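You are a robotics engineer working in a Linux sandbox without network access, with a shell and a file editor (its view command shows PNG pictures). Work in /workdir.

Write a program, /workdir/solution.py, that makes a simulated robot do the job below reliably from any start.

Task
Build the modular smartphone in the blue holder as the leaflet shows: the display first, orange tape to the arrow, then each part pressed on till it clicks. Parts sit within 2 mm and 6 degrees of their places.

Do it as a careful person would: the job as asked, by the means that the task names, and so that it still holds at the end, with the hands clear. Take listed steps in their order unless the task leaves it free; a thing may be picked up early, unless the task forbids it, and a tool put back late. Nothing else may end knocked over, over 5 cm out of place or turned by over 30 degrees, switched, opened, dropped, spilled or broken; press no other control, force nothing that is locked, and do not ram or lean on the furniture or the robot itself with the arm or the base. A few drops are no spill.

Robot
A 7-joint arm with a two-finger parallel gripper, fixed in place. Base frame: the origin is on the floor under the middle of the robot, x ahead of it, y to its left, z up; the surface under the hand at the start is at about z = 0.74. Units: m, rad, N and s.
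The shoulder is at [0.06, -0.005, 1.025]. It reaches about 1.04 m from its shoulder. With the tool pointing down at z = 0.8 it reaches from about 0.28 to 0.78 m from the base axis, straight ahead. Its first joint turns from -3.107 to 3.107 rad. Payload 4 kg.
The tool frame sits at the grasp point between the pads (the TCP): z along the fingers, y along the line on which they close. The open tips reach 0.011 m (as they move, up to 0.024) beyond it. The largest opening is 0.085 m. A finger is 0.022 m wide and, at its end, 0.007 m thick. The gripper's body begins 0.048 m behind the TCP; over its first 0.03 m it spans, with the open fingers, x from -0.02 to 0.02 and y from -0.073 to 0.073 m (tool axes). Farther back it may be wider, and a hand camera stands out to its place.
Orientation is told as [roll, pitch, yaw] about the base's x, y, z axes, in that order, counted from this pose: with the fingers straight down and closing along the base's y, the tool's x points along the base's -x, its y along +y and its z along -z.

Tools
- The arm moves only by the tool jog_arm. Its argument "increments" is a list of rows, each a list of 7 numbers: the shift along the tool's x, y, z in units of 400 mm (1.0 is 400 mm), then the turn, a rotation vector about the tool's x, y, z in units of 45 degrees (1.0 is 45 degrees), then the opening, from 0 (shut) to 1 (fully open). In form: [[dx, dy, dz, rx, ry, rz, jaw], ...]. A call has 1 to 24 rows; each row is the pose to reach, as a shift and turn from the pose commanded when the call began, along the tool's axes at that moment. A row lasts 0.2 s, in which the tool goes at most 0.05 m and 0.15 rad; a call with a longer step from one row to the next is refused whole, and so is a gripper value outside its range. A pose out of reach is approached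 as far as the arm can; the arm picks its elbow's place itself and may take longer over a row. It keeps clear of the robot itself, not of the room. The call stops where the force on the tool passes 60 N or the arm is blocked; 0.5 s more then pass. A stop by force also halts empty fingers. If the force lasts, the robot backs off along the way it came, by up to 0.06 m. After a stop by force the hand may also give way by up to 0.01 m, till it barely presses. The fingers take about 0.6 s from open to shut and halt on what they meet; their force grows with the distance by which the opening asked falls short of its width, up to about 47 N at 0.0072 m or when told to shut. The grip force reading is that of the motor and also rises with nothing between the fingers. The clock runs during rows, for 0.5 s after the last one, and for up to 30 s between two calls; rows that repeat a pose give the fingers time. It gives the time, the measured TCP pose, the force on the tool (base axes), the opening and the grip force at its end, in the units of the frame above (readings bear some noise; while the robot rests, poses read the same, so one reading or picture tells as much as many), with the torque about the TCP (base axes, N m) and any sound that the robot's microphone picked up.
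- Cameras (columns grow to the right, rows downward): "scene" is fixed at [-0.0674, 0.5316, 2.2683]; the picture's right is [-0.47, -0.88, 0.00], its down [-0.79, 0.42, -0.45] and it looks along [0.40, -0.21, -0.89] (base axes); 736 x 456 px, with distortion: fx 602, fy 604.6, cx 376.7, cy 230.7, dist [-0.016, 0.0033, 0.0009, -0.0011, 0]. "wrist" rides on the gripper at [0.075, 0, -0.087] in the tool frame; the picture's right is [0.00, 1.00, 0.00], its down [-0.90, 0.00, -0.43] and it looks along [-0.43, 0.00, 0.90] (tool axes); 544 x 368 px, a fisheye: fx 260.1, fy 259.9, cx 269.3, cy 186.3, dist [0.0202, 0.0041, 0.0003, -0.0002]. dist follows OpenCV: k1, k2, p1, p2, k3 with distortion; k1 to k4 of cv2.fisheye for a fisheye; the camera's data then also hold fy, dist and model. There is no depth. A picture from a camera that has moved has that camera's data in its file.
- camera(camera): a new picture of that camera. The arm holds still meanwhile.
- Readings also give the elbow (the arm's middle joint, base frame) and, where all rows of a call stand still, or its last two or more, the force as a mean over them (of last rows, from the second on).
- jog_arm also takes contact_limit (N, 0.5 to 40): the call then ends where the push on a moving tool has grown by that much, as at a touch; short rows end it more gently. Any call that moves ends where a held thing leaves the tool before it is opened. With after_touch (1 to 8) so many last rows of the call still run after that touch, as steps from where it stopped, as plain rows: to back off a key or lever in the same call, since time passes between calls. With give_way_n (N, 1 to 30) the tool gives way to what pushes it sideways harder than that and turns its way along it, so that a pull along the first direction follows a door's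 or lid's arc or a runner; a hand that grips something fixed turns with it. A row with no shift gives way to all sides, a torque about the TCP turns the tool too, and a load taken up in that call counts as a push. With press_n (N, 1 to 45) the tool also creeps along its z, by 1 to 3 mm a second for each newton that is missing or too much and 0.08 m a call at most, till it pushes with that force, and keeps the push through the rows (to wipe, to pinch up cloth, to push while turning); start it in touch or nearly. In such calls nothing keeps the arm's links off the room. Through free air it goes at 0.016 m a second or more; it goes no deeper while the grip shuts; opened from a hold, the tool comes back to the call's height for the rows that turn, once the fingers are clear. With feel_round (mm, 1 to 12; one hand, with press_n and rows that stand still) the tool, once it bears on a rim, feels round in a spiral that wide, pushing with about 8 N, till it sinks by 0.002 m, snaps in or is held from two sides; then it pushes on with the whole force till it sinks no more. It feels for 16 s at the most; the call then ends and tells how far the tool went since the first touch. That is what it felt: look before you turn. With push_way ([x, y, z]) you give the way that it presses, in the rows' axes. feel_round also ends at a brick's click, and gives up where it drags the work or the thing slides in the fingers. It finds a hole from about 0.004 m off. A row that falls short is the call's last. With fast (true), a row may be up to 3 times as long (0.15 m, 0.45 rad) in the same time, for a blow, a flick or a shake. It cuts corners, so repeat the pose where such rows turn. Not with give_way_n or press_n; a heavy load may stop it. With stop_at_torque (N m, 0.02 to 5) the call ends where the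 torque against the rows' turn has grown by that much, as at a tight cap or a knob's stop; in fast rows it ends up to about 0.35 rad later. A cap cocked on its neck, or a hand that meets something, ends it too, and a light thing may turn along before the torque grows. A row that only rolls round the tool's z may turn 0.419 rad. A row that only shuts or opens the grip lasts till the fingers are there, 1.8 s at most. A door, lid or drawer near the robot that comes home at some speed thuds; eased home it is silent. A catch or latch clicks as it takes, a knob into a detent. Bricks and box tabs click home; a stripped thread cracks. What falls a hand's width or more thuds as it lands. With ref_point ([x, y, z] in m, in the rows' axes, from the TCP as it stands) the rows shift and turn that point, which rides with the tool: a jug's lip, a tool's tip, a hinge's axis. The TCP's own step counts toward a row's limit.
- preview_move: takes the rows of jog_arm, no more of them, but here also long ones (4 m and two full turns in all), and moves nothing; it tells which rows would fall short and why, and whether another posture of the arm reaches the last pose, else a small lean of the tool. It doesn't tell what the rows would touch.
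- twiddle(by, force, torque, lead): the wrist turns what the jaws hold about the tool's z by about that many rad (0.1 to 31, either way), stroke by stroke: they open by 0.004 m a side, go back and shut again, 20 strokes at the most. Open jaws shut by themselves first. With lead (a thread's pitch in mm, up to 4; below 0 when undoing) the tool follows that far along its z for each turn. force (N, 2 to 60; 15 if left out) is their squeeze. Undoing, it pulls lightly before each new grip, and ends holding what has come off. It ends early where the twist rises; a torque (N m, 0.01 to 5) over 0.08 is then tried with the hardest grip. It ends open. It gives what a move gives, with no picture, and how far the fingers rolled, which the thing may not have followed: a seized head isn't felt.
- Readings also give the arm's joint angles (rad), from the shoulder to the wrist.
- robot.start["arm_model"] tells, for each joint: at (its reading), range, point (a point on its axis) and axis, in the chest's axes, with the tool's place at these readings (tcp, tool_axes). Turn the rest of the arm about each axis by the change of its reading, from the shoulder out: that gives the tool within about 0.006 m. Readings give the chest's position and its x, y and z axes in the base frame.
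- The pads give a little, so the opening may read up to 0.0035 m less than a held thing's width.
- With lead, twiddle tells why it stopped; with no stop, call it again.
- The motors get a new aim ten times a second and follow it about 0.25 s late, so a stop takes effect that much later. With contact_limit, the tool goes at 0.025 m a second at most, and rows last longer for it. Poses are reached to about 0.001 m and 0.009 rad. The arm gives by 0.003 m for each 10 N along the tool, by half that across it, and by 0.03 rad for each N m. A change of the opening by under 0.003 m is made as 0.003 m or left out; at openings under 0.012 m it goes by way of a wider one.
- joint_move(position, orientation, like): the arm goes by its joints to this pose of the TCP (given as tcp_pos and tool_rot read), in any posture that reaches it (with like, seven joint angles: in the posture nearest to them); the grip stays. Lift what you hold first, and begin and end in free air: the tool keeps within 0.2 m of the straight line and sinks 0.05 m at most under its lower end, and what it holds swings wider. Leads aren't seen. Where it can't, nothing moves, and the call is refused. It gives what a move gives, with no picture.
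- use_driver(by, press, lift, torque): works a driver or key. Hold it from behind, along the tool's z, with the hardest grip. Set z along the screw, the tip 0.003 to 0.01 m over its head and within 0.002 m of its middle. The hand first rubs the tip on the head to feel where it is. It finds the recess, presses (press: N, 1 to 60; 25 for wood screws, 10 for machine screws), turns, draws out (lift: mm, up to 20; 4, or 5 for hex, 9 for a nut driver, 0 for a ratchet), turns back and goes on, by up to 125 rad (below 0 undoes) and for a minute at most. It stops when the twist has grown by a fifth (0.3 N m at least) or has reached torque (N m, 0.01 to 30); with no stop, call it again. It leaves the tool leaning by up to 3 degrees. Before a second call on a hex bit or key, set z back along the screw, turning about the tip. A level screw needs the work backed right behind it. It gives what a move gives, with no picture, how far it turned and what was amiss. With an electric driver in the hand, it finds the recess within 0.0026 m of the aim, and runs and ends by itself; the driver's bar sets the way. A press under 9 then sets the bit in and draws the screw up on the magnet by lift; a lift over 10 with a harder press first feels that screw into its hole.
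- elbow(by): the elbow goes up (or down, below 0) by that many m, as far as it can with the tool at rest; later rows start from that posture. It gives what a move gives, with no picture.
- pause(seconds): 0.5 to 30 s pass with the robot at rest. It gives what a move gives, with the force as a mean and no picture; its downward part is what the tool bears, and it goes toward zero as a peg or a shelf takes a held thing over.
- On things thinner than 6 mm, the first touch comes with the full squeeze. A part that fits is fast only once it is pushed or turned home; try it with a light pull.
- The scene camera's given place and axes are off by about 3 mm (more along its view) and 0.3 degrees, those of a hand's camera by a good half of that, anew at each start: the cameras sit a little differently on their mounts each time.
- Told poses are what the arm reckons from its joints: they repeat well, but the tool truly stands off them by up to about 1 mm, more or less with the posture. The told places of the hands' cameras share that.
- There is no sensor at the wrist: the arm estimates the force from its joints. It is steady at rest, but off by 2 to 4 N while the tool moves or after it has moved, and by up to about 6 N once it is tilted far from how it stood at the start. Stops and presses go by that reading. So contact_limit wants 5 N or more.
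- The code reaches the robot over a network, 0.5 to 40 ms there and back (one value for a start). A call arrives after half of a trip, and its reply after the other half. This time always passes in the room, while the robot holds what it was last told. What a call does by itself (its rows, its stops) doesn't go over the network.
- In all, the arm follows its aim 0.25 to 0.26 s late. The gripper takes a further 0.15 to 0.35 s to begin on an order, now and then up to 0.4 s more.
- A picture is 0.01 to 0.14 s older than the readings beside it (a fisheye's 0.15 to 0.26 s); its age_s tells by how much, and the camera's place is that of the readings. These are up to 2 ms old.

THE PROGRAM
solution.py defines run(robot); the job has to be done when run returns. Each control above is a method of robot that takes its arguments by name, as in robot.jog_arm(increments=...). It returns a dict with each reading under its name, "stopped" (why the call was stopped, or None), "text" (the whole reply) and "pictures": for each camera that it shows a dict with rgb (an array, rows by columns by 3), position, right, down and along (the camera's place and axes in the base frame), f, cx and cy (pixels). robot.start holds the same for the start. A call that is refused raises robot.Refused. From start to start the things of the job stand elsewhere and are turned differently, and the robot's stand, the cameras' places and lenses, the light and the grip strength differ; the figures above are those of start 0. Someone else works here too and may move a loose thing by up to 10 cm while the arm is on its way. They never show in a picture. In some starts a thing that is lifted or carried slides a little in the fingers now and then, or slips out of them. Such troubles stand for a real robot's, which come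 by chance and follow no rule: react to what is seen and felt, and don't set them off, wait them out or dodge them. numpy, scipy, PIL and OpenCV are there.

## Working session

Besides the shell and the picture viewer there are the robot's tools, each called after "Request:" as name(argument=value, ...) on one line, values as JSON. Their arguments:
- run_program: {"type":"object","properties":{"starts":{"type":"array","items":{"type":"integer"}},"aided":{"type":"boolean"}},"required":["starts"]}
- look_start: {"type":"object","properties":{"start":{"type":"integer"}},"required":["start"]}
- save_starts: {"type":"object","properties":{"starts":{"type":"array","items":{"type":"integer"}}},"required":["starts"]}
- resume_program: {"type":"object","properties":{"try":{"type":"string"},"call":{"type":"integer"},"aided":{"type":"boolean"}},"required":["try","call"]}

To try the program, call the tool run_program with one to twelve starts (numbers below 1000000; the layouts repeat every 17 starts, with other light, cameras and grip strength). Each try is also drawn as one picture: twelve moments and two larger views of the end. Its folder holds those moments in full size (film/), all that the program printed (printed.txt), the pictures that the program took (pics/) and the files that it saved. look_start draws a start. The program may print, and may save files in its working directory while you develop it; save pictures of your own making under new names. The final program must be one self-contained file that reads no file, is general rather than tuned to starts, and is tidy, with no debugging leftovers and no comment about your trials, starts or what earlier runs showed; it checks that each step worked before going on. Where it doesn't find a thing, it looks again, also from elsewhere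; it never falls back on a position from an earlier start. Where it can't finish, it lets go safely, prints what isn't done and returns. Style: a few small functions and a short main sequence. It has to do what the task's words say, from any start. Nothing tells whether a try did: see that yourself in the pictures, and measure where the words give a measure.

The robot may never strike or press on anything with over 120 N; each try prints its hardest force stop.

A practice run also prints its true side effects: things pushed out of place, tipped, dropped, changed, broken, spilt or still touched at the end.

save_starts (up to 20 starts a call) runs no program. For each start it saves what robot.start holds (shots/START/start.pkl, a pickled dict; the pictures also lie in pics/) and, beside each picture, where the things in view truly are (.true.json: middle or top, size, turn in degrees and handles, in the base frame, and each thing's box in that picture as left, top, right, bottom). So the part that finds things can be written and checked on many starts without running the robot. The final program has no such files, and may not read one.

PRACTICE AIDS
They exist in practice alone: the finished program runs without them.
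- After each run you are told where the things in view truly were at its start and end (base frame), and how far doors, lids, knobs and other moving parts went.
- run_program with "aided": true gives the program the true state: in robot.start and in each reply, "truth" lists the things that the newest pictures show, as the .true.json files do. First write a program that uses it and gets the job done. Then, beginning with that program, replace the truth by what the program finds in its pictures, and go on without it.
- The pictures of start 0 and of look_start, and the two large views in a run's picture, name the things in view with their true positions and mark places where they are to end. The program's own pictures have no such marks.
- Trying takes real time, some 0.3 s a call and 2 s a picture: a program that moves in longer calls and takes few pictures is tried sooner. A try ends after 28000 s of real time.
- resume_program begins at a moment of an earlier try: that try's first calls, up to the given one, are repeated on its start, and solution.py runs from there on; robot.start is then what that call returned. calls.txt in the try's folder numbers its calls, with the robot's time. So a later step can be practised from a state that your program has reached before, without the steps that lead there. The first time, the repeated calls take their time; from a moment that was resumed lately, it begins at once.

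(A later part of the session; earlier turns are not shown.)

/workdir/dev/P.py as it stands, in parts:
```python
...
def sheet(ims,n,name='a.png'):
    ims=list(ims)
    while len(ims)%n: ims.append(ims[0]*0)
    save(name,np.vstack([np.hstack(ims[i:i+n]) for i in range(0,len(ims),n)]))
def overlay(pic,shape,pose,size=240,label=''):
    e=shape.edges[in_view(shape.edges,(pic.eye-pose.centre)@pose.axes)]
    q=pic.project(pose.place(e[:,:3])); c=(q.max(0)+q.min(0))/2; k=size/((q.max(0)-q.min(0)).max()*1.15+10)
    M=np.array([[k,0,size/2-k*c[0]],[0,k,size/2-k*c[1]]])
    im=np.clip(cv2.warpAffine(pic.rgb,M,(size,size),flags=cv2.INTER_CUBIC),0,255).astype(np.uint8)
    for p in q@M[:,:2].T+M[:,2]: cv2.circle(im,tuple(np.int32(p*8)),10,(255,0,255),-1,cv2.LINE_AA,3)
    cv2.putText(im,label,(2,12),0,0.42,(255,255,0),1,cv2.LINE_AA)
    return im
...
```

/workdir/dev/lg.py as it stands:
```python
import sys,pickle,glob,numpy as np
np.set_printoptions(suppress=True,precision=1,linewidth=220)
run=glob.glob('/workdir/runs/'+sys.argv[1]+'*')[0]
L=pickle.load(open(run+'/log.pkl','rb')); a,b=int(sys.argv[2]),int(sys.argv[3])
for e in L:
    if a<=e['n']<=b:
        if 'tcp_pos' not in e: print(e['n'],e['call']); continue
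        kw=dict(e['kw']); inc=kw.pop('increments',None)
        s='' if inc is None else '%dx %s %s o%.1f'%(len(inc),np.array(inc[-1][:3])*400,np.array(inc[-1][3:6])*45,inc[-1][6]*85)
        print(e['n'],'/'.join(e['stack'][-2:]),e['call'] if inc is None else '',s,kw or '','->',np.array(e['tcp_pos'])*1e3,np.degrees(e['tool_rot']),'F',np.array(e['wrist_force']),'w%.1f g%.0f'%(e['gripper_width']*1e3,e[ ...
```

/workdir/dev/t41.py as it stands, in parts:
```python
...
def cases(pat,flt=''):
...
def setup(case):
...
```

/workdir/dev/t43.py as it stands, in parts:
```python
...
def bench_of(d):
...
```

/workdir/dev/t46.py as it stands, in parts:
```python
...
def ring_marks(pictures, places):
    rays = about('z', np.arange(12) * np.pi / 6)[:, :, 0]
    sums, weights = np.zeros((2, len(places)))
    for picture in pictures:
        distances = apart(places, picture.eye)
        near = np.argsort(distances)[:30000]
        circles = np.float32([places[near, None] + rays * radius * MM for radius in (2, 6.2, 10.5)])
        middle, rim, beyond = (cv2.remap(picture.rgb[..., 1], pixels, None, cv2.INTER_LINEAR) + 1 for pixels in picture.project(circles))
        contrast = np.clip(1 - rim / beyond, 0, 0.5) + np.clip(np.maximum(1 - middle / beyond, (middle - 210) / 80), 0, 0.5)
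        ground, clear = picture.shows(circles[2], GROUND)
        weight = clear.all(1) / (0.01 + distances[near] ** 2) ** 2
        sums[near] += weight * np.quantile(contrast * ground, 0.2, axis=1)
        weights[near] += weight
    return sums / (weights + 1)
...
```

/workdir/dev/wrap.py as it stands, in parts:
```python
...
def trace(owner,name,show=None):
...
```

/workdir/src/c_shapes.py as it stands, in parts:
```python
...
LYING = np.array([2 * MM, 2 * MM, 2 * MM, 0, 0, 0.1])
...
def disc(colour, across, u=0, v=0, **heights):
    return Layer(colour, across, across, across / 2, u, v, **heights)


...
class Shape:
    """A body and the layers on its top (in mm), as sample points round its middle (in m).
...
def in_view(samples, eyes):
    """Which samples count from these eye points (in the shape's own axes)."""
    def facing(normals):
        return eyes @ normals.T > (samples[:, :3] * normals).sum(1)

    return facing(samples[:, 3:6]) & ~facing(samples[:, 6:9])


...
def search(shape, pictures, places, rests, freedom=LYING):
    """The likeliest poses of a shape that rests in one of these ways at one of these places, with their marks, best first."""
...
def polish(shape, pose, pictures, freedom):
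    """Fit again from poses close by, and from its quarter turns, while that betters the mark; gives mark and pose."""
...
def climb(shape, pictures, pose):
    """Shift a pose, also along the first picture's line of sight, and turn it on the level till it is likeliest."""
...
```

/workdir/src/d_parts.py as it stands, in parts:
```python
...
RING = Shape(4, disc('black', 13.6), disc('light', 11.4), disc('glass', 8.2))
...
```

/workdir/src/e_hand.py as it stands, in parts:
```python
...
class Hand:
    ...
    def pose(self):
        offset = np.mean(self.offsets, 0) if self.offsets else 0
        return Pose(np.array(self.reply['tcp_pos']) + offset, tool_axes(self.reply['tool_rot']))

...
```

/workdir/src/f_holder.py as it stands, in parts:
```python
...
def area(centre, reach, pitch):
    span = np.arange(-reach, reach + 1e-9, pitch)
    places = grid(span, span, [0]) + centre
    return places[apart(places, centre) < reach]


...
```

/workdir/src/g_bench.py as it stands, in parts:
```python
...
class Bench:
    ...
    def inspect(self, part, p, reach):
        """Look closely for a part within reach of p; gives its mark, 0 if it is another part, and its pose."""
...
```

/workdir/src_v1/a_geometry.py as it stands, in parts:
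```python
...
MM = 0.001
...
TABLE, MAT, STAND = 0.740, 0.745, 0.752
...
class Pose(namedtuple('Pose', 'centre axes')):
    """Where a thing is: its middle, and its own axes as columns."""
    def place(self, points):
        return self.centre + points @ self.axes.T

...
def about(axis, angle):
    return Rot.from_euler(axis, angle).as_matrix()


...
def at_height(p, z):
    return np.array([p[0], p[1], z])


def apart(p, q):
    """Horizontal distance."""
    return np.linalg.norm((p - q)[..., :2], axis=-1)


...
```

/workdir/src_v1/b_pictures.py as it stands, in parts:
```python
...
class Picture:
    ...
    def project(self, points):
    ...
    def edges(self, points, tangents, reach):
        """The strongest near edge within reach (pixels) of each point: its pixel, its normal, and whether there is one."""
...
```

```bash
cd /workdir/dev && export OMP_NUM_THREADS=1 && sed -i 's/np.quantile(contrast \* ground, 0.2, axis=1)/1 \/ (1 \/ (contrast * ground + 0.03)).mean(1)/' t46.py && python3 t46.py 2>&1 | grep -v Warn
```

```text
18 1s 0.90[-70,-38] 0.73[100,-58] 0.55[4,448] 0.42[-20,-406] 0.41[-120,-406] 0.39[84,-408]
23 1s 0.78[-172,-78]* 0.78[-166,-14]* 0.64[6,448] 0.45[80,-406] 0.38[-134,-406] 0.37[-8,-406]
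29 1s 0.83[118,-38]* 0.79[-10,-240]* 0.58[6,448] 0.41[-130,-406] 0.40[18,-408] 0.38[78,-408]
31 2s 0.62[-208,-140]* 0.43[50,-250]* 0.41[78,-408] 0.39[-22,-408] 0.35[-134,-406] 0.32[18,-406]
32 1s 0.71[102,-32]* 0.54[80,-406] 0.37[-16,-406] 0.36[0,-408] 0.32[-118,-406] 0.31[-20,-186]*
33 1s 0.89[148,-326]* 0.75[-108,-54]* 0.63[4,448] 0.41[80,-408] 0.41[-22,-406] 0.37[-122,-406]
34 1s 0.66[38,-324]* 0.62[6,448] 0.49[80,-406] 0.45[-132,-406] 0.39[36,88] 0.37[-22,-406]
35 1s 0.95[-70,-40]* 0.68[100,-60]* 0.53[80,-408] 0.43[38,-408] 0.42[-122,-406] 0.36[-4,-406]
36 1s 0.74[-118,-60]* 0.41[80,-410] 0.41[-130,-406] 0.29[36,-408] 0.27[22,-368] 0.27[58,-410]
37 1s 0.78[-68,-178]* 0.71[-136,-34]* 0.62[4,448] 0.50[-16,-406] 0.39[-124,-406] 0.37[82,-406]
38 1s 0.76[-112,-326] 0.59[-158,-334]* 0.54[6,448] 0.44[-128,-406] 0.40[80,-406] 0.31[0,-408]
39 2s 0.73[116,10]* 0.68[-166,-56]* 0.50[8,448] 0.43[-18,-406] 0.40[-130,-406] 0.39[24,-408]
41 1s 0.73[-108,-14]* 0.70[-34,-278] 0.56[6,448] 0.45[-18,-406] 0.39[36,88] 0.38[-104,444]
42 1s 0.73[22,-182]* 0.70[-70,-224]* 0.48[-120,-406] 0.41[-16,-406] 0.41[14,-408] 0.41[36,-408]
43 1s 0.91[-168,-322] 0.83[-60,-162] 0.56[4,448] 0.43[78,-408] 0.39[-24,-408] 0.38[0,-408]
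44 1s 0.68[82,-44]* 0.66[64,-292] 0.58[6,448] 0.48[-16,-408] 0.48[78,-408] 0.43[18,-408]
45 2s 0.72[-120,-90]* 0.70[-156,-140]* 0.61[4,448] 0.45[-22,-408] 0.44[-118,-406] 0.40[-112,394]
47 2s 0.76[-98,26]* 0.63[64,-198]* 0.54[8,448] 0.43[78,-408] 0.36[-124,-406] 0.32[14,-408]
```

```bash
cd /workdir/dev && export OMP_NUM_THREADS=1 && cat > t47.py <<'E'
from t46 import *
ims=[]
for r,pts in [('031_start34',[(-179,-151)]),('031_start32',[(-21,-186)]),('019_start31',[(50,-250),(-210,-142)])]:
    b,R,L=bench_of('/workdir/runs/'+r)
    for x,y in pts:
        p=at_height(b.pad.centre+[x*MM,y*MM,0],MAT); pl=area(p,0.005,MM)
        for q in sorted(b.pictures,key=lambda q:apart(q.eye,p))[:3]:
            m=ring_marks([q],pl); ims.append(overlay(q,Shape(4,disc('black',25)),Pose(pl[m.argmax()],np.eye(3)),150,'%.2f d%.0f'%(m.max(),apart(q.eye,p)*1e3)))
sheet(ims,12)
E
python3 t47.py 2>&1 | grep -v -i "warn\|contrast"; grep -h -A12 "== first" ../runs/031_start3[457]/trace.txt ../runs/019_start29/trace.txt | grep inspect | cut -c1-150 | head -30
```

```text
   inspect #1101 at [632. 373. 749.] -> 0.00 
   inspect #1110 at [710. 320. 757.] -> 0.00 
   inspect #1119 at [714. 342. 756.] -> 0.00 
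   inspect #1128 at [661. 540. 756.] -> 0.24 [643.6 543.9 742.5] y-95.9 t66 err [137.6 499.9   0.5] y-77.9 (tilt 0)
   inspect #1137 at [757. 540. 755.] -> 0.20 [774.5 543.  736.8] y98.6 t113 err [268.5 499.   -5.2] y-63.4 (tilt 0)
   inspect #1146 at [489. 538. 763.] -> 0.16 [504.6 541.1 742.2] y-11.0 t60 err [ -1.4 497.1   0.2] y7.0 (tilt 0)
   inspect #1185 at [618. 542. 753.] -> 0.22 [639.6 543.  740.8] y-89.2 t65 err [133.6 499.   -1.2] y-71.2 (tilt 0)
   inspect #967 at [542. 437. 754.] -> 0.00 
   inspect #976 at [541. 384. 745.] -> 0.00 
   inspect #985 at [553. 327. 743.] -> 0.00 
   inspect #994 at [513. 106. 746.] -> 0.71 [514.8 106.  742.7] y2.6 t180 err [-1.2  1.   0.7] y16.6 (tilt 180)
   inspect #1029 at [474. 145. 756.] -> 0.60 [477.2 151.6 747.1] y67.0 t91 err [-0.8  0.6  0.1] y-0.0 (tilt 90)
   inspect #895 at [516. -82. 742.] -> 0.61 [514.2 -81.7 748. ] y104.4 t0 err [-0.8  0.3  1. ] y-5.6 (tilt 0)
   inspect #948 at [601.  40. 776.] -> 0.60 [600.1  39.7 777.5] y-179.5 t0 err [-0.9  0.7  0.5] y13.5 (tilt 0)
   inspect #1104 at [676. -44. 749.] -> 0.65 [674.  -44.6 748. ] y115.5 t0 err [1.  0.4 1. ] y72.5 (tilt 0)
   inspect #1149 at [703. 140. 776.] -> 0.53 [705.6 138.8 773.2] y147.4 t90 err [ 1.6  7.8 -2.8] y-50.6 (tilt 16)
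```

View /workdir/view/a.png

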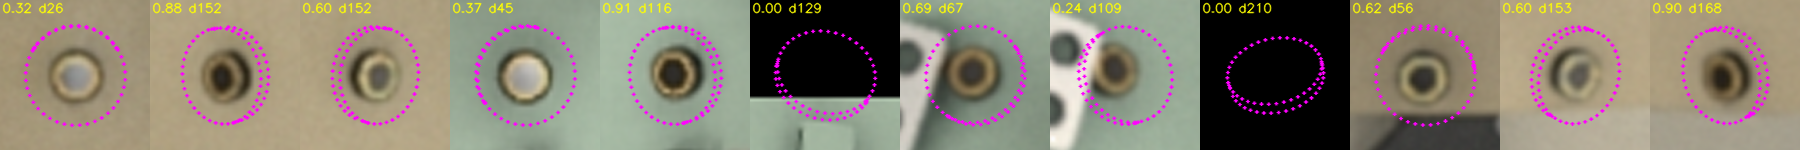

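```bash
cd /workdir && grep -A70 "== first" runs/031_start35/trace.txt | grep -v "carry\|unwind" | cut -c1-170 | sed -n 5,52p
```

```text
    rival_mark 0.00
   inspect #994 at [513. 106. 746.] -> 0.71 [514.8 106.  742.7] y2.6 t180 err [-1.2  1.   0.7] y16.6 (tilt 180)
   plan [503, 113, 763]@[57, 150] -> [453, 155, 765]@[-47, 335] w14 ASIDE
    press F5 -> -0.7 | [-0.1 -0.1 -0.3]5 [-0.3 0.1 -0.6]7 [-0.3 0.3 -0.7]12 [-0.2 0.3 -0.6]8
   take True e [-0.3  0.4 -0.9] w 12.8 F 42
   press F4 -> -0.2 | [0. 0.1 2.2]2 [0. -0.1 1. ]3 [0.1 0.1 -0.2]3 [0.1 -0. -0.1]3
    rival_mark 0.00
   inspect #1029 at [474. 145. 756.] -> 0.60 [477.2 151.6 747.1] y67.0 t91 err [-0.8  0.6  0.1] y-0.0 (tilt 90)
   plan [470, 155, 762]@[0, 336] -> [470, 137, 763]@[57, 245] w14 ASIDE
    press F5 -> 2.2 | [-0.1 -0.3 2.2]6 [0. -0.3 2.2]8 [-0.1 -0.3 2.2]12 [-0.1 -0.3 2.2]4
   take True e [0.  1.2 1.8] w 13.3 F 39
   press F4 -> -0.8 | [-0.7 0.5 2.7]3 [0. -0.6 0.7]4 [0.4 0.6 -0.8]4 [0.4 0.6 -0.8]3
    rival_mark 0.00
   inspect #1076 at [474. 145. 748.] -> 0.69 [473.7 145.6 742.6] y153.8 t180 err [-1.3  0.6  0.6] y7.8 (tilt 180)
   plan [462, 153, 763]@[57, 150] -> [453, 155, 765]@[-47, 335] w14 ASIDE
    press F5 -> -0.5 | [-0.2 -0.5 -0.3]4 [0.1 -0.2 -0.6]8 [0.1 -0.1 -0.5]9 [0.2 -0. -0.4]5
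   take True e [ 0.1 -0.  -0.7] w 13.6 F 40
   press F4 -> -0.3 | [-0.3 -0.2 2. ]3 [-0.2 -0.4 1.3]4 [0.3 0.1 -0.3]3 [0.3 0.1 -0.2]3
    rival_mark 0.00
   inspect #1117 at [474. 145. 756.] -> 0.71 [490.9 138.3 742.7] y-11.6 t180 
   plan [484, 126, 763]@[57, 240] -> [453, 155, 765]@[-47, 335] w14 ASIDE
    press F5 -> -1.0 | [0.1 -0.7 -0.8]3 [-0. -0.7 -0.9]6 [-0.1 -0.7 -1. ]11 [-0.6 0.2 -0.9]4
   take True e [ 0.9 -0.2 -1. ] w 13.6 F 40
   press F4 -> -0.3 | [-0.1 -0.2 2. ]3 [0.5 -0.1 0.6]2 [0.5 0.3 -0.3]3 [0.4 0.3 -0.3]3
    rival_mark 0.00
   inspect #1165 at [474. 145. 756.] -> 0.71 [484.1 139.7 742.9] y31.5 t180 
   plan [477, 128, 764]@[57, 240] -> [453, 155, 765]@[-47, 335] w14 ASIDE
    press F5 -> -1.2 | [0.2 0.4 -1.1]7 [0.1 0.3 -1.2]9 [-0.  0.3 -1.2]14 [0.1 0.5 -1. ]5
   take True e [ 0.4  0.3 -1.1] w 13.3 F 40
   press F4 -> -0.2 | [-0.3 0.6 1.6]1 [0. -0.4 0.7]2 [0.7 0.4 -0.2]3 [0.3 0.4 -0.2]2
    rival_mark 0.00
   inspect #1211 at [474. 145. 756.] -> 0.50 [477.  151.2 746.5] y49.2 t90 err [-1.   0.2 -0.5] y-5.8 (tilt 82)
   plan [471, 156, 764]@[0, 319] -> [469, 136, 763]@[57, 245] w14 ASIDE
    press F5 -> 0.5 | [0.2 0.2 0.4]4 [0.2 0.2 0.4]6 [0.2 -0.1 0.5]10 [0.1 -0.4 0.5]1
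   take True e [0.1 0.2 0.7] w 13.3 F 40
   press F4 -> -0.1 | [-0. -0.1 3.8]5 [-0. -0. 2.]4 [-0.3 -0. -0.1]2 [-0.2 -0.1 0.1]2
    rival_mark 0.00
   inspect #1255 at [474. 145. 746.] -> 0.69 [473.2 142.6 743.1] y2.3 t180 err [-0.8  0.6  1.1] y50.3 (tilt 180)
   plan [461, 150, 764]@[57, 150] -> [453, 155, 765]@[-47, 335] w14 ASIDE
    press F5 -> -1.4 | [0.3 -0.2 -1.2]4 [0.1 0. -1.4]6 [0.  0. -1.4]12 [0.  0. -1.4]7
   take True e [ 0.4  0.9 -1.2] w 12.8 F 42
   press F4 -> -0.6 | [0.1 -0.1 1.4]2 [-0.1 0.1 0.4]3 [-0.1 0.2 -0.6]5 [-0.3 0.2 -0.5]3
    rival_mark 0.00
   inspect #1295 at [474. 145. 756.] -> 0.63 [473.8 145.2 746.7] y130.2 t98 err [-1.2  0.2 -0.3] y83.2 (tilt 82)
   plan [467, 148, 764]@[0, 335] -> [469, 136, 763]@[57, 245] w14 ASIDE
    press F5 -> 1.0 | [0.2 -0.1 1. ]1 [0.2 -0.1 1. ]4 [0.1 -0.1 1. ]6 [-0. -0.1 1. ]0
   take True e [ 0.1 -0.5  0.7] w 13.3 F 41
   press F4 -> -0.2 | [0.1 0.8 2.4]4 [0.4 0.2 1. ]4 [0.5 0.3 -0.2]4 [0.5 0.3 -0.1]4
```

```bash
cd /workdir/dev && export OMP_NUM_THREADS=1 && cat > t48.py <<'E'
from t41 import *
ims=[]
for c in cases('031_start35','first.*#(994|1029|1211|1295) '):
    b,part,p,t=setup(c); m,pose=b.inspect(part,p,0.02); print(m,pose.centre,pose.axes[:,2],t['yaw'],t['tilt'])
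    for q in b.close:
        o=overlay(q,RING,pose,150); o2=overlay(q,Shape(4,disc('black',13.6)),pose,150)
        e=RING.edges[in_view(RING.edges,(q.eye-pose.centre)@pose.axes)]; P=q.project(pose.place(e[:,:3])); cc=(P.max(0)+P.min(0))/2; k=150/((P.max(0)-P.min(0)).max()*1.15+10)
        raw=cv2.warpAffine(q.rgb,np.array([[k,0,75-k*cc[0]],[0,k,75-k*cc[1]]]),(150,150),flags=cv2.INTER_CUBIC)
        ims+=[raw,o]
sheet(ims,12)
E
python3 t48.py
```

```text
0.7107511541542494 [0.51 0.11 0.74] [ 0. -0. -1.] -14.0 180
0.5437179873833248 [0.48 0.15 0.75] [-0.9   0.43  0.  ] -113.0 90
0.5072381087191921 [0.48 0.15 0.75] [-0.71  0.7   0.  ] -125.0 82
0.4630113128788875 [0.47 0.15 0.75] [-0.92  0.39  0.  ] -133.0 82
```

View /workdir/view/a.png

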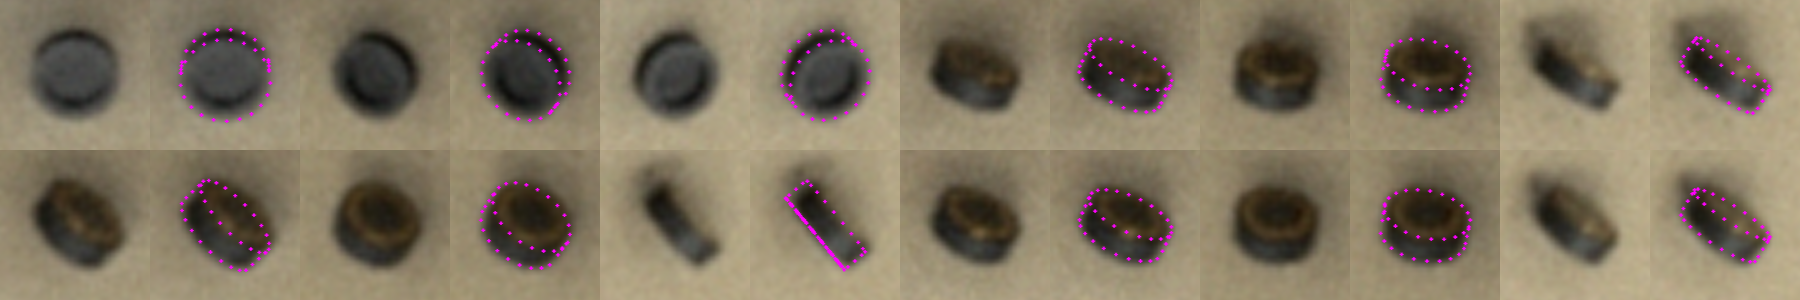

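```bash
cd /workdir && grep -A12 "== vibration" runs/031_start32/trace.txt | cut -c1-200; for p in "module br" "SIM" "camera bezel"; do awk -v p="== $p" 'index($0,"==")==1{f=index($0,p)==1} f' runs/031_start34/trace.txt | cut -c1-170; done
```

```text
== vibration motor #190 t=223
   inspect #190 at [ 377. -190.  753.] -> 0.78 [ 376.2 -188.9  754.5] y110.5 t0 err [ 1.2 -0.9 -0.5] y24.5 (tilt 0)
   plan [376, -189, 777]@[0, 210] -> [518, 98, 786]@[0, 180] w12 
   take True e [-0.2 -0.2  0.1] w 12.1 F 34
   carry True w 12.1 F 33
    press F5 -> 1.0 | [-0.4 0.1 1.3]2 [-0.1 -0.2 1.1]4 [0. 0. 1.]11 [0. -0.3 1.2]2
     #228 install/put_in/press t=267 stopped in row 2: the force on the tool passed its limit at 60 N (the readings are from after the stop); the commanded pose is now the measured one  [517.4  99.2 7
    press F47 -> -0.3 | [0.  0.1 -0.3]26 [-0.2 0.5 -0.7]28 [0.  0.8 -1. ]34 [0.3 0.6 -0.3]3
    rival_mark 0.23
   inspect #230 at [518.  98. 763.] -> 0.52 [518.6  98.8 765.5] y96.4 t0 err [ 1.6 -0.2 -0.5] y35.4 (tilt 0)
    press F6 -> 1.6 | [-0.4 -0.3 1.9]1 [0.1 -0.3 1.7]5 [0.4 -0.6 1.6]6 [-0.2 -0.2 2. ]1
     #258 install/press_home/press t=305  snap [517.7  98.4 791. ] [-1.1, 0.4, 31.2]
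    press F50 -> 0.3 | [0.3 -0.1 1.5]19 [0.3 0. 1.1]26 [0.4 -0.2 0.3]31 [0.6 -0.4 0.8]3
== module bracket #289 t=345
    rival_mark 0.16
   inspect #289 at [778. -71. 749.] -> 0.60 [776.3 -71.5 754.1] y90.9 t0 err [0.3 0.5 0.1] y0.9 (tilt 0)
   plan [774, -72, 777]@[5, 181] -> [683, 250, 789]@[5, 180] w18 
     #308 install/take t=377 stopped in row 3: the held thing left the tool; the commanded pose is now the measured one  [774.5 -71.8 780.9] [0.6, -0.2, 0.7]
   take False e [0.7 0.5 3.5] w 10.3 F 0
    rival_mark 0.17
   inspect #310 at [776. -71. 754.] -> 0.58 [777.1 -81.8 751.2] y90.5 t33 err [ 0.1  1.2 -0.8] y0.5 (tilt 34)
   plan [777, -82, 765]@[0, 270] -> [575, 196, 761]@[0, 246] w54 ASIDE
    press F5 -> -0.1 | [0.2 -0.1 0. ]2 [0.1 -0.1 -0.1]5 [-0.5 -0.1 -0.1]6 [-0.8 -0.1 0. ]2
   take True e [ 0.4 -0.3  0. ] w 53.7 F 34
   carry True w 53.7 F 33
   press F4 -> -0.1 | [0.3 0.1 2.8]2 [0.3 -0.1 1.7]1 [-0.3 0.2 -0.1]2 [-0.2 0.2 0.1]2
   inspect #344 at [575. 196. 747.] -> 0.79 [577.3 195.  742.2] y-109.8 t0 err [0.3 1.  0.2] y0.2 (tilt 0)
   plan [577, 195, 765]@[0, 160] -> [685, 250, 788]@[0, 180] w18 
    press F5 -> -0.4 | [0.3 -0.1 -0.3]3 [0.3 -0.1 -0.3]5 [0.1 -0.5 -0.4]7 [-1.  0.1 -0.5]0
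   take True e [ 0.3 -0.1 -0.4] w 18.0 F 34
   carry True w 18.0 F 33
    press F5 -> 0.7 | [0.3 0.7 0.8]3 [0.6 0.5 0.8]5 [-0.2 -0.  0.7]6 [-0.1 -0.1 0.9]2
     #380 install/put_in/press t=478  snap [685.3 248.6 788.2] [-0.1, -3.5, 17.6]
    press F47 -> -0.4 | [0.7 0.1 0.6]7 [0.5 -0.3 0.5]14 [0.2 -0.2 -0.4]17 [-0.3 0.1 -0.5]2
== SIM holder #441 t=544
    rival_mark 0.32
   inspect #441 at [651.  32. 761.] -> 0.50 [654.6  31.4 752.3] y95.6 t126 err [-1.4  1.4 -1.7] y5.6 (tilt 0)
   plan [651, 31, 769]@[0, 186] -> [566, 199, 765]@[-47, 336] w12 ASIDE
    press F5 -> -0.2 | [0.4 0.3 -0.2]4 [0.4 0.2 -0.3]6 [0.3 0.1 -0.2]8 [0. -0.1 -0.2]1
   take True e [ 0.  -0.2 -0.2] w 12.1 F 33
   carry True w 12.1 F 33
   press F4 -> -0.9 | [-0.  0.1 2.8]1 [-0.  0.1 1.3]0 [0.1 0.1 -0.9]0 [0.1 0.1 -0.8]0
    rival_mark 0.05
   inspect #486 at [575. 196. 751.] -> 0.57 [581.6 193.4 742.1] y-139.4 t0 err [-0.4  0.4  0.1] y-0.4 (tilt 0)
   plan [582, 193, 765]@[0, 131] -> [668, 166, 788]@[0, 180] w12 
    press F5 -> -0.5 | [0.4 -0.2 -0.5]2 [0.5 -0.2 -0.5]3 [0.6 -0.1 -0.5]4 [0.4 -0.2 -0.5]0
   take True e [-0.3  0.2 -0.1] w 12.1 F 36
   carry True w 12.1 F 36
    press F5 -> 1.4 | [0.3 -0.1 1.9]0 [0.1 0.6 1.5]3 [0. 0.6 1.4]5 [-0.1 0.5 1.6]1
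     #531 install/put_in/press t=669  snap [667.4 165.2 788.2] [0.3, -1.6, 12.1]
    press F47 -> 0.2 | [0.3 0.7 1.2]6 [0. 0.3 0.2]12 [0.3 0.3 0.6]3
== camera bezel #936 t=1146
   inspect #936 at [777.   6. 751.] -> 0.75 [775.8   6.  753.9] y90.7 t0 err [-0.2  1.  -0.1] y0.7 (tilt 0)
   plan [774, 6, 776]@[5, 181] -> [692, 140, 795]@[5, 180] w17 
     #959 install/take t=1181 stopped in row 2: the held thing left the tool; the commanded pose is now the measured one  [773.4   5.2 779.1] [1.2, -3.5, 1.8]
   take False e [ 0.  -0.1  2.9] w 12.3 F 1
   inspect #961 at [776.   6. 754.] -> 0.71 [776.6   6.8 754.3] y85.9 t0 err [0.6 0.8 0.3] y-0.1 (tilt 0)
   plan [774, 7, 777]@[5, 176] -> [692, 140, 795]@[5, 180] w17 
   take False e [-0.3  0.5  0.2] w 13.2 F 0
    rival_mark 0.00
   inspect #982 at [777.   7. 754.] -> 0.47 [776.   13.6 751.2] y89.0 t37 err [-0.   0.6 -0.8] y-1.0 (tilt 37)
    rival_mark 0.18
   inspect #991 at [776.  14. 751.] -> 0.49 [775.9  13.9 751.3] y88.8 t37 err [-0.1  0.9 -0.7] y-1.2 (tilt 37)
   plan [776, 16, 768]@[0, 269] -> [570, 184, 762]@[57, 246] w33 ASIDE
    press F5 -> -0.5 | [0.6 -0. -0.6]4 [0.2 -0. -0.7]6 [-0.4 -0.1 -0.5]7 [-0.5 -0.  0.2]0
   take True e [ 0.  -0.3 -0.6] w 32.8 F 19
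   carry True w 32.8 F 18
   press F4 -> -0.9 | [0. -0.2 2.3]1 [0.2 -0.2 1.1]3 [-0.7 0.7 -0.9]4 [-0.5 0.6 -0.8]4
    unwind #1030
    rival_mark 0.00
   inspect #1030 at [575. 196. 751.] -> 0.70 [577.1 198.7 741.9] y69.8 t0 err [ 0.1  0.7 -0.1] y-0.2 (tilt 0)
   plan [576, 199, 767]@[20, 160] -> [693, 140, 798]@[20, 180] w17 
    press F5 -> -0.7 | [0.3 0.5 -0.6]3 [0.3 0.6 -0.6]5 [0.4 0.5 -0.7]7 [-0.3 -0.5 -0.8]1
   take True e [-0.2  0.1 -0.8] w 16.7 F 18
   carry True w 16.7 F 18
    press F5 -> 0.0 | [-0.  0.3 0.1]1 [0.1 0.3 0.1]3 [0.1 0.2 0. ]5 [-0.  0.4 0.1]2
     press F6 -> 0.9 | [0.5 0. 1.1]4 [0.3 0. 1. ]6 [0.3 -0.1 0.9]9 [0.3 0. 1.1]3
     #1099 put_in/press_home/press t=1360  snap [694.  139.3 797.6] [0.7, 0.1, 24.0]
     press F50 -> -0.4 | [0.6 0.1 0.7]14 [0.2 0.3 0.6]19 [0.3 -0.1 -0.4]24 [0.2 -0.1 0.1]2
```

```bash
cd /workdir && python3 dev/lg.py 031_start34 299 309 | cut -c1-210; python3 dev/lg.py 031_start34 952 960 | cut -c1-210;  python3 dev/lg.py 031_start34 974 981 | cut -c1-210; python3 dev/lg.py 031_start32 223 229 | cut -c1-210; grep "#228" runs/031_start32/trace.txt | cut -c150-400
```

```text
299 install/take  2x [0.4 1.2 7.3] [ 0.2 -0.9 -1.1] o26.0  -> [773.6 -72.3 812.2] [   0.     4.9 -178.9] F [ 0.1 -1.1  0.8] w26.4 g0  
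300 install/take  3x [-1.5 -0.  20.8] [-0.   0.1  0.1] o26.0  -> [773.9 -72.2 791.2] [   0.     4.9 -178.9] F [ 0.  -0.2  2.3] w26.4 g0  
301 install/take  1x [-0.2  0.   1.5] [0. 0. 0.] o26.0  -> [773.6 -72.3 790.4] [   0.     4.9 -178.9] F [-1.  -0.5  3.2] w26.4 g0  
302 install/take  1x [ 0.1 -0.   0.9] [0. 0. 0.] o26.0  -> [773.8 -72.1 789. ] [   0.     4.9 -178.9] F [-0.5 -0.2  3.1] w26.4 g0  
303 install/take  10x [-0.9  0.2 10.6] [-0.   0.1  0.1] o26.0 {'contact_limit': 7} -> [773.8 -72.2 778.5] [   0.     4.9 -178.9] F [0.2 0.9 1.9] w26.4 g0  
304 install/take  1x [-0.1  0.   0.9] [0. 0. 0.] o26.0  -> [773.9 -72.3 777.8] [   0.     4.9 -178.9] F [ 1.3 -0.9  2.8] w26.4 g0  
305 install/take  1x [-0.1 -0.   0.3] [0. 0. 0.] o26.0  -> [773.9 -72.2 777.8] [   0.     4.9 -178.9] F [ 1.3 -1.   2.7] w26.4 g0  
306 install/take  1x [-0.1  0.   0.3] [0. 0. 0.] o26.0  -> [774.  -72.1 776.4] [   0.     4.9 -178.9] F [ 0.7 -0.4  1.5] w26.4 g0  
307 install/take  1x [-0.1  0.1 -0.8] [0. 0. 0.] o26.0  -> [773.8 -71.9 777.6] [   0.     4.9 -178.9] F [ 0.9 -1.7 -0.3] w26.4 g0  
308 install/take  3x [0. 0. 0.] [0. 0. 0.] o10.0  -> [774.5 -71.8 780.9] [   0.1    4.9 -178.9] F [ 0.6 -0.2  0.7] w10.3 g0 stopped in row 3: the held thing left the tool; th 
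309 install/release  3x [0. 0. 0.] [0. 0. 0.] o16.3  -> [774.5 -71.8 780.7] [   0.     4.9 -178.9] F [ 1.1 -0.1 -0.2] w16.5 g0  
952 install/take  1x [-0.3 -0.4  0.9] [-0.  -0.   0.2] o25.0  -> [772.9   5.9 776.4] [   0.2    5.  -179. ] F [-0.9 -3.3  2.5] w25.3 g0  
953 install/take  1x [0.4 0.5 0.2] [-0.  -0.   0.2] o25.0  -> [773.8   5.  776.2] [   0.2    5.  -179.5] F [-0.1 -1.4  2.4] w25.3 g0  
954 install/take  1x [-0.3 -0.3 -0.1] [0. 0. 0.] o25.0  -> [773.8   4.9 776.1] [   0.2    5.  -179.5] F [ 0.  -1.3  2.2] w25.3 g0  
955 install/take  1x [-0.3 -0.4 -0.1] [0. 0. 0.] o25.0  -> [773.1   5.9 776.2] [   0.2    5.  -179.5] F [-0.3 -3.   3.1] w25.3 g0  
956 install/take  1x [ 0.2  0.4 -0. ] [0. 0. 0.] o25.0  -> [773.2   5.8 776.3] [   0.2    5.  -179.5] F [-0.3 -2.9  3.1] w25.3 g0  
957 install/take  1x [0.1 0.4 0.1] [0. 0. 0.] o25.0  -> [773.8   5.1 776.5] [   0.2    5.  -179.5] F [ 0.  -2.9  1.8] w25.3 g0  
958 install/take  1x [-0.4 -0.2  0.2] [0. 0. 0.] o25.0  -> [773.7   5.1 776.4] [   0.2    5.  -179.5] F [ 0.  -2.9  1.9] w25.3 g0  
959 install/take  3x [0. 0. 0.] [0. 0. 0.] o13.0  -> [773.4   5.2 779.1] [   0.     5.1 -179.6] F [ 1.2 -3.5  1.8] w12.3 g1 stopped in row 2: the held thing left the tool; th 
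960 install/release  3x [0. 0. 0.] [0. 0. 0.] o18.3  -> [773.3   5.2 779.1] [   0.     5.1 -179.6] F [ 1.5 -3.3  0.7] w18.5 g0  
974 install/take  1x [ 0.1 -0.9 -0.4] [ 0.1 -0.   0. ] o25.0  -> [774.    7.3 790.3] [  0.2   5.1 176. ] F [ 0.9 -1.9 -0.5] w25.3 g0  
975 install/take  1x [0.1 0.8 0.7] [ 0.1 -0.   0. ] o25.0  -> [774.1   6.2 789.6] [  0.2   5.1 176. ] F [ 0.6 -1.5 -0.5] w25.3 g0  
976 install/take  11x [-1.  -0.1 11.9] [ 0.2 -0.1  0.2] o25.0 {'contact_limit': 7} -> [774.3   6.4 777.5] [ -0.2   4.8 175.5] F [ 0.3 -2.6  1.6] w25.3 g0  
977 install/take  1x [-0.2  0.1  0.7] [ 0.  -0.  -0.2] o25.0  -> [774.5   5.5 777.7] [ -0.4   5.  175.8] F [-0.2 -3.6  0.4] w25.3 g0  
978 install/take  1x [-0.4 -0.6  0.8] [-0.2  0.  -0. ] o25.0  -> [773.9   7.1 776. ] [ -0.4   4.9 175.9] F [ 0.2 -2.1  0.1] w25.3 g0  
979 install/take  1x [ 0.3  0.7 -0.5] [-0.2  0.  -0. ] o25.0  -> [773.8   6.6 776.4] [  0.1   5.  175.9] F [ 1.4 -1.5 -1.3] w25.3 g0  
980 install/take  3x [0. 0. 0.] [0. 0. 0.] o13.0  -> [773.8   6.7 776.8] [ -0.1   5.  175.9] F [ 1.  -0.4  3.2] w13.2 g0  
981 install/release  3x [0. 0. 0.] [0. 0. 0.] o19.2  -> [773.4   5.9 776.4] [ -0.1   5.  175.9] F [ 2.9 -1.4  1. ] w19.1 g0  
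223 put_in/press  2x [-1.6  0.6  3.5] [-0.1 -0.3 -0. ] o4.0  -> [517.   98.4 786.5] [  0.1   0.2 179.8] F [-3.1  0.7 11.8] w12.1 g36  
224 put_in/press  2x [-0.8  0.3  3.5] [-0.  -0.1 -0. ] o4.0  -> [517.   98.5 786.3] [  0.2   0.2 179.8] F [-5.1  0.5 31.3] w12.1 g35  
225 put_in/press  2x [-1.   0.3  3. ] [-0.1 -0.2 -0. ] o4.0  -> [517.1  98.7 786.3] [  0.2   0.1 179.9] F [-4.4  0.2 26.1] w12.1 g36  
226 put_in/press  2x [-1.   0.4  3.5] [-0.1 -0.2 -0. ] o4.0  -> [516.9  99.1 785.9] [  0.4   0.5 179.9] F [-4.   0.9 28.5] w12.1 g36  
227 put_in/press  2x [-1.   0.3  3.5] [-0.1 -0.2 -0. ] o4.0  -> [517.1  99.4 785.6] [   0.3    0.2 -179.9] F [-3.6  0.4 34.5] w12.1 g35  
228 put_in/press  2x [-0.9  0.3  2.5] [-0.  -0.1 -0. ] o4.0  -> [517.4  99.2 786.3] [   0.3    0.  -179.9] F [-2.6 -0.1  3.1] w12.1 g35 stopped in row 2: the force on the tool passed its 
229 put_in/release  3x [0. 0. 0.] [0. 0. 0.] o18.1  -> [517.3  99.2 786.3] [   0.2    0.  -179.9] F [0.5 0.4 0.5] w17.5 g0  
manded pose is now the measured one  [517.4  99.2 786.3] [-2.6, -0.1, 3.1]
```

```bash
cd /workdir && python3 - <<'E'
import glob,re
for d in sorted(glob.glob('runs/0[13][189]_*')):
    try: T=open(d+'/trace.txt').read()
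    except: continue
    for blk in T.split('== ')[1:]:
        name=blk[:blk.index('#')].strip()
        if name.split()[0] not in('module','camera'): continue
        m=re.search(r'inspect.*err (\[.*?\]).*\n(?:.*\n)*?\s*plan (\[.*?\]@\[.*?\]).*\n(?:.*\n)*?\s*take (.*)',blk)
        if m: print(d[5:],name[:8],m[1],m[2],m[3])
E
```

```text
019_start18 module b [-0.9  1.5 -1.3] [652, -124, 775]@[0, 188] True e [-0.7  0.1  0.9] w 18.2 F 46
019_start23 module b [-1.4 -0.7  1.2] [718, -42, 778]@[0, 180] True e [-0.3  0.5  0.4] w 17.9 F 34
019_start29 module b [1.  0.8 0.5] [695, -107, 777]@[0, 169] True e [ 0.1  0.3 -0. ] w 18.0 F 40
019_start29 camera b [0.7 0.  0.5] [708, -31, 776]@[0, 169] True e [-0.3  0.4  0.1] w 16.8 F 22
019_start31 module b [0.6 0.4 0.3] [658, -111, 777]@[0, 162] True e [-0.4 -0.6  0.1] w 18.0 F 38
031_start32 module b [ 1.  -0.6 -0.1] [547, -253, 776]@[0, 176] True e [-0.3  0.1  0. ] w 17.9 F 34
031_start32 camera b [ 1.7 -0.7 -0. ] [553, -175, 775]@[0, 176] True e [0.3 0.1 0.4] w 16.8 F 16
031_start33 module b [-0.3  1.2  0.2] [659, -73, 777]@[0, 184] True e [ 0.6 -0.7  0.2] w 18.2 F 30
031_start34 module b [0.3 0.5 0.1] [774, -72, 777]@[5, 181] False e [0.7 0.5 3.5] w 10.3 F 0
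031_start34 camera b [-0.2  1.  -0.1] [774, 6, 776]@[5, 181] False e [ 0.  -0.1  2.9] w 12.3 F 1
031_start35 module b [-1.2  1.   0.9] [652, -124, 777]@[0, 188] True e [-0.2  0.4 -0.4] w 18.0 F 48
031_start35 camera b [-1.1  0.2  0.7] [641, -47, 776]@[0, 188] True e [ 0.2  0.4 -0.1] w 16.8 F 21
031_start36 module b [-0.2 -0.7  0.4] [701, -264, 777]@[0, 180] True e [-0.3  0.   0.2] w 18.2 F 44
031_start36 camera b [ 0.7 -0.8  0.5] [702, -186, 776]@[0, 180] True e [ 0.1 -0.3 -0.3] w 16.8 F 21
031_start37 module b [-1.5  0.3  0.8] [655, -210, 777]@[0, 181] True e [ 0.3  0.4 -0.2] w 18.0 F 36
031_start37 camera b [-1.1  0.2  0.6] [655, -132, 776]@[0, 181] True e [0.6 0.3 0.2] w 16.8 F 26
```

```bash
cd /workdir/dev && export OMP_NUM_THREADS=1 && cat > t48.py <<'E'
from t41 import *
ims=[]
for c in cases('031_start34','(SIM.*#441 |bezel.*#(936|982) |bracket.*#310 )'):
    b,part,p,t=setup(c); pose=Pose(np.array(t['centre']),about('z',np.radians(t['yaw'])))
    m,pose=polish(part.shape,climb(part.shape,b.close,pose),b.close,LYING) if t['tilt']<5 else b.inspect(part,p,0.02); print(m,pose.centre*1e3,t['centre'])
    for q in b.close: ims+=[overlay(q,part.shape,pose,300)]
sheet(ims,6)
E
python3 t48.py
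```

```text
0.6449708894764111 [777.11 -81.78 751.23] [0.777, -0.083, 0.752]
0.4125691212167432 [655.65  31.19 754.07] [0.656, 0.03, 0.754]
0.7443138316381889 [775.82   6.05 753.86] [0.776, 0.005, 0.754]
0.4701378301532128 [776.    13.61 751.18] [0.776, 0.013, 0.752]
```

View /workdir/view/a.png

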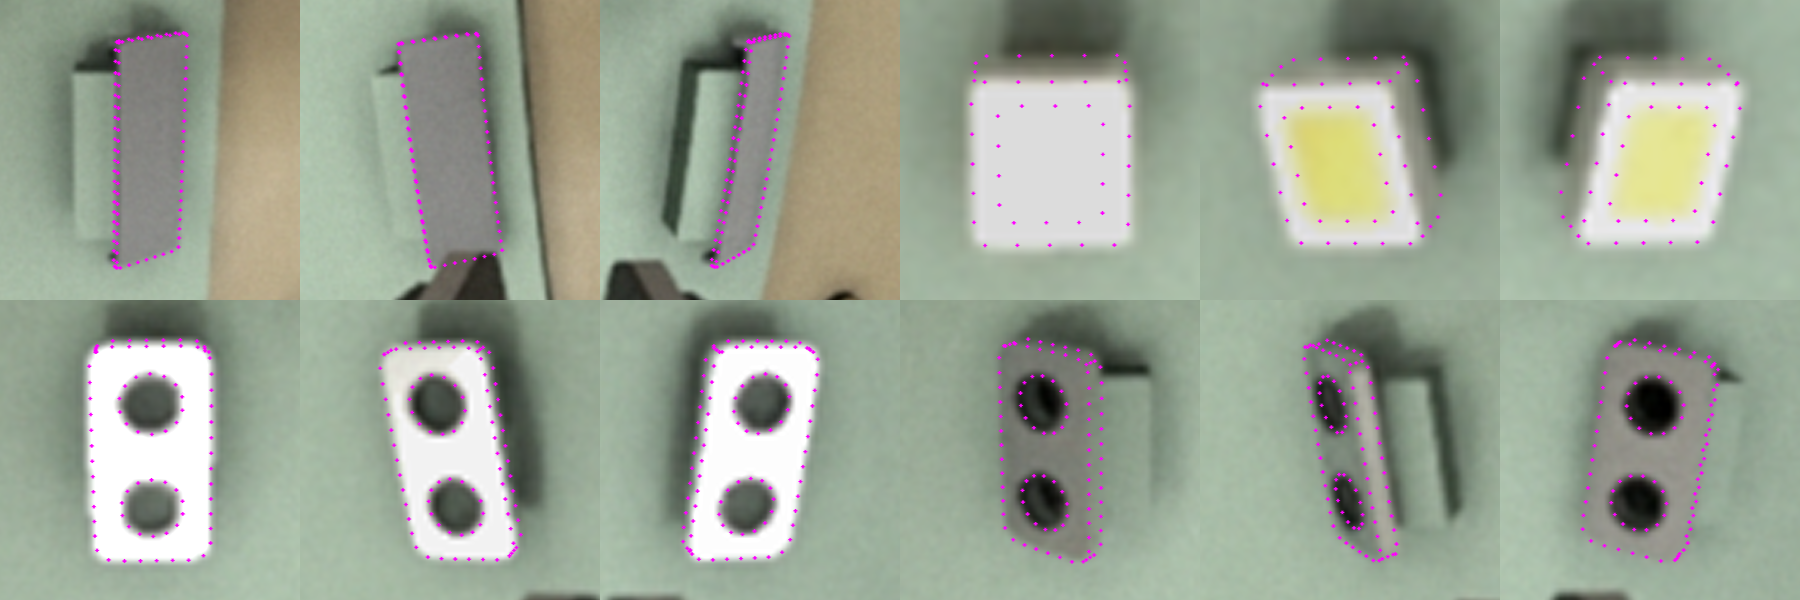

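```bash
cd /workdir && cat dev/e12.py; cut -c1-190 runs/034_start37/trace.txt | head -50
```

```text
def _run(robot):
    hand,b=restore(robot)
    part=PARTS[17]; seat=b.seat(part)
    b.pictures=[b.look_from(viewpoint(at_height(b.pad.centre+[-0.2,0,0],0.87),np.pi,0.3))]
    def see():
        pose=b.locate(part,seat.centre); OUT.pop()
        t=min([t for t in ST['truth'] if t['name']=='lens ring'],key=lambda t:apart(np.array(t['centre']),seat.centre))
        bz=fit(PARTS[16].shape,b.seat(PARTS[16]),b.close,LYING); sh=fit(PARTS[15].shape,b.seat(PARTS[15]),b.close,LYING)
        say('SEE',t['centre'],t['yaw'],'ring',(pose.centre-seat.centre)*1e3,'bezel',(bz.centre-b.seat(PARTS[16]).centre)*1e3,'shell',(sh.centre-b.seat(PARTS[15]).centre)*1e3)
        return pose,np.radians(t['yaw'])
    pose,yaw=see()
    for d in [(-0.6,0),(0,0),(0.5,0),(1.0,0),(0.5,-0.6),(0.5,0.6)]:
        way=plan(b,part,pose,[]); off=take(b,part,pose,way)
        put=seat.moved(np.r_[d,0]*MM,-UP*wrap(yaw,np.pi/4)).carrying(way.put.carrying(off).within(seat))
        hand.go(hand.pose.moved(UP*4*MM)); hand.go(put.moved(UP*5*MM)); hand.settle(put.moved(UP*4*MM)); hand.press(put,5,deepest=MM); release(hand)
        say('TRY',d); pose,yaw=see(); press_home(b,part); pose,yaw=see()
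        if hand.snaps: break
   rival_mark 0.00
SEE [0.601, 0.039, 0.777] -13.0 ring [-0.6 -0.1  1.9] bezel [-0.4  0.3  0.2] shell [ 0.4 -0.3  0.3]
  plan [600, 40, 800]@[0, 180] -> [601, 40, 798]@[0, 180] w14 
   press F5 -> -3.9 | [-0.4 -0.4 -1. ]0 [0.6 0.2 -1.8]0 [-0.3 -0.2 -3.9]0 [-0.3 -0.1 -3.8]0
  take True e [ 0.5 -0.  -0.9] w 13.6 F 35
  press F5 -> 1.1 | [0.1 0.3 1.2]2 [0.2 0.3 1.1]4 [0.1 0.1 1.1]5 [-0.3 -0.  1.3]1
TRY (-0.6, 0)
   rival_mark 0.00
SEE [0.601, 0.039, 0.777] 0.0 ring [-0.4 -0.   2.2] bezel [-0.2  0.3  0.5] shell [ 0.4 -0.5  0.7]
   press F6 -> 1.0 | [0.5 0.2 1.1]5 [0.3 0.1 1. ]6 [0.4 0.1 1. ]7 [0. -0.  1.4]0
     #74 press_home/press t=1205  snap [601.8  39.6 801.4] [-0.8, -1.5, 22.3]
   press F50 -> -0.6 | [0.9 0.1 0.5]19 [0.3 0.1 -0.6]22 [0.3 0.1 -0.6]22 [0.4 0.2 0.1]2
   rival_mark 0.00
SEE [0.601, 0.04, 0.776] 0.0 ring [-0.3  0.4  0.7] bezel [-0.2  0.5  0.4] shell [ 0.3 -0.1  0.1]
```

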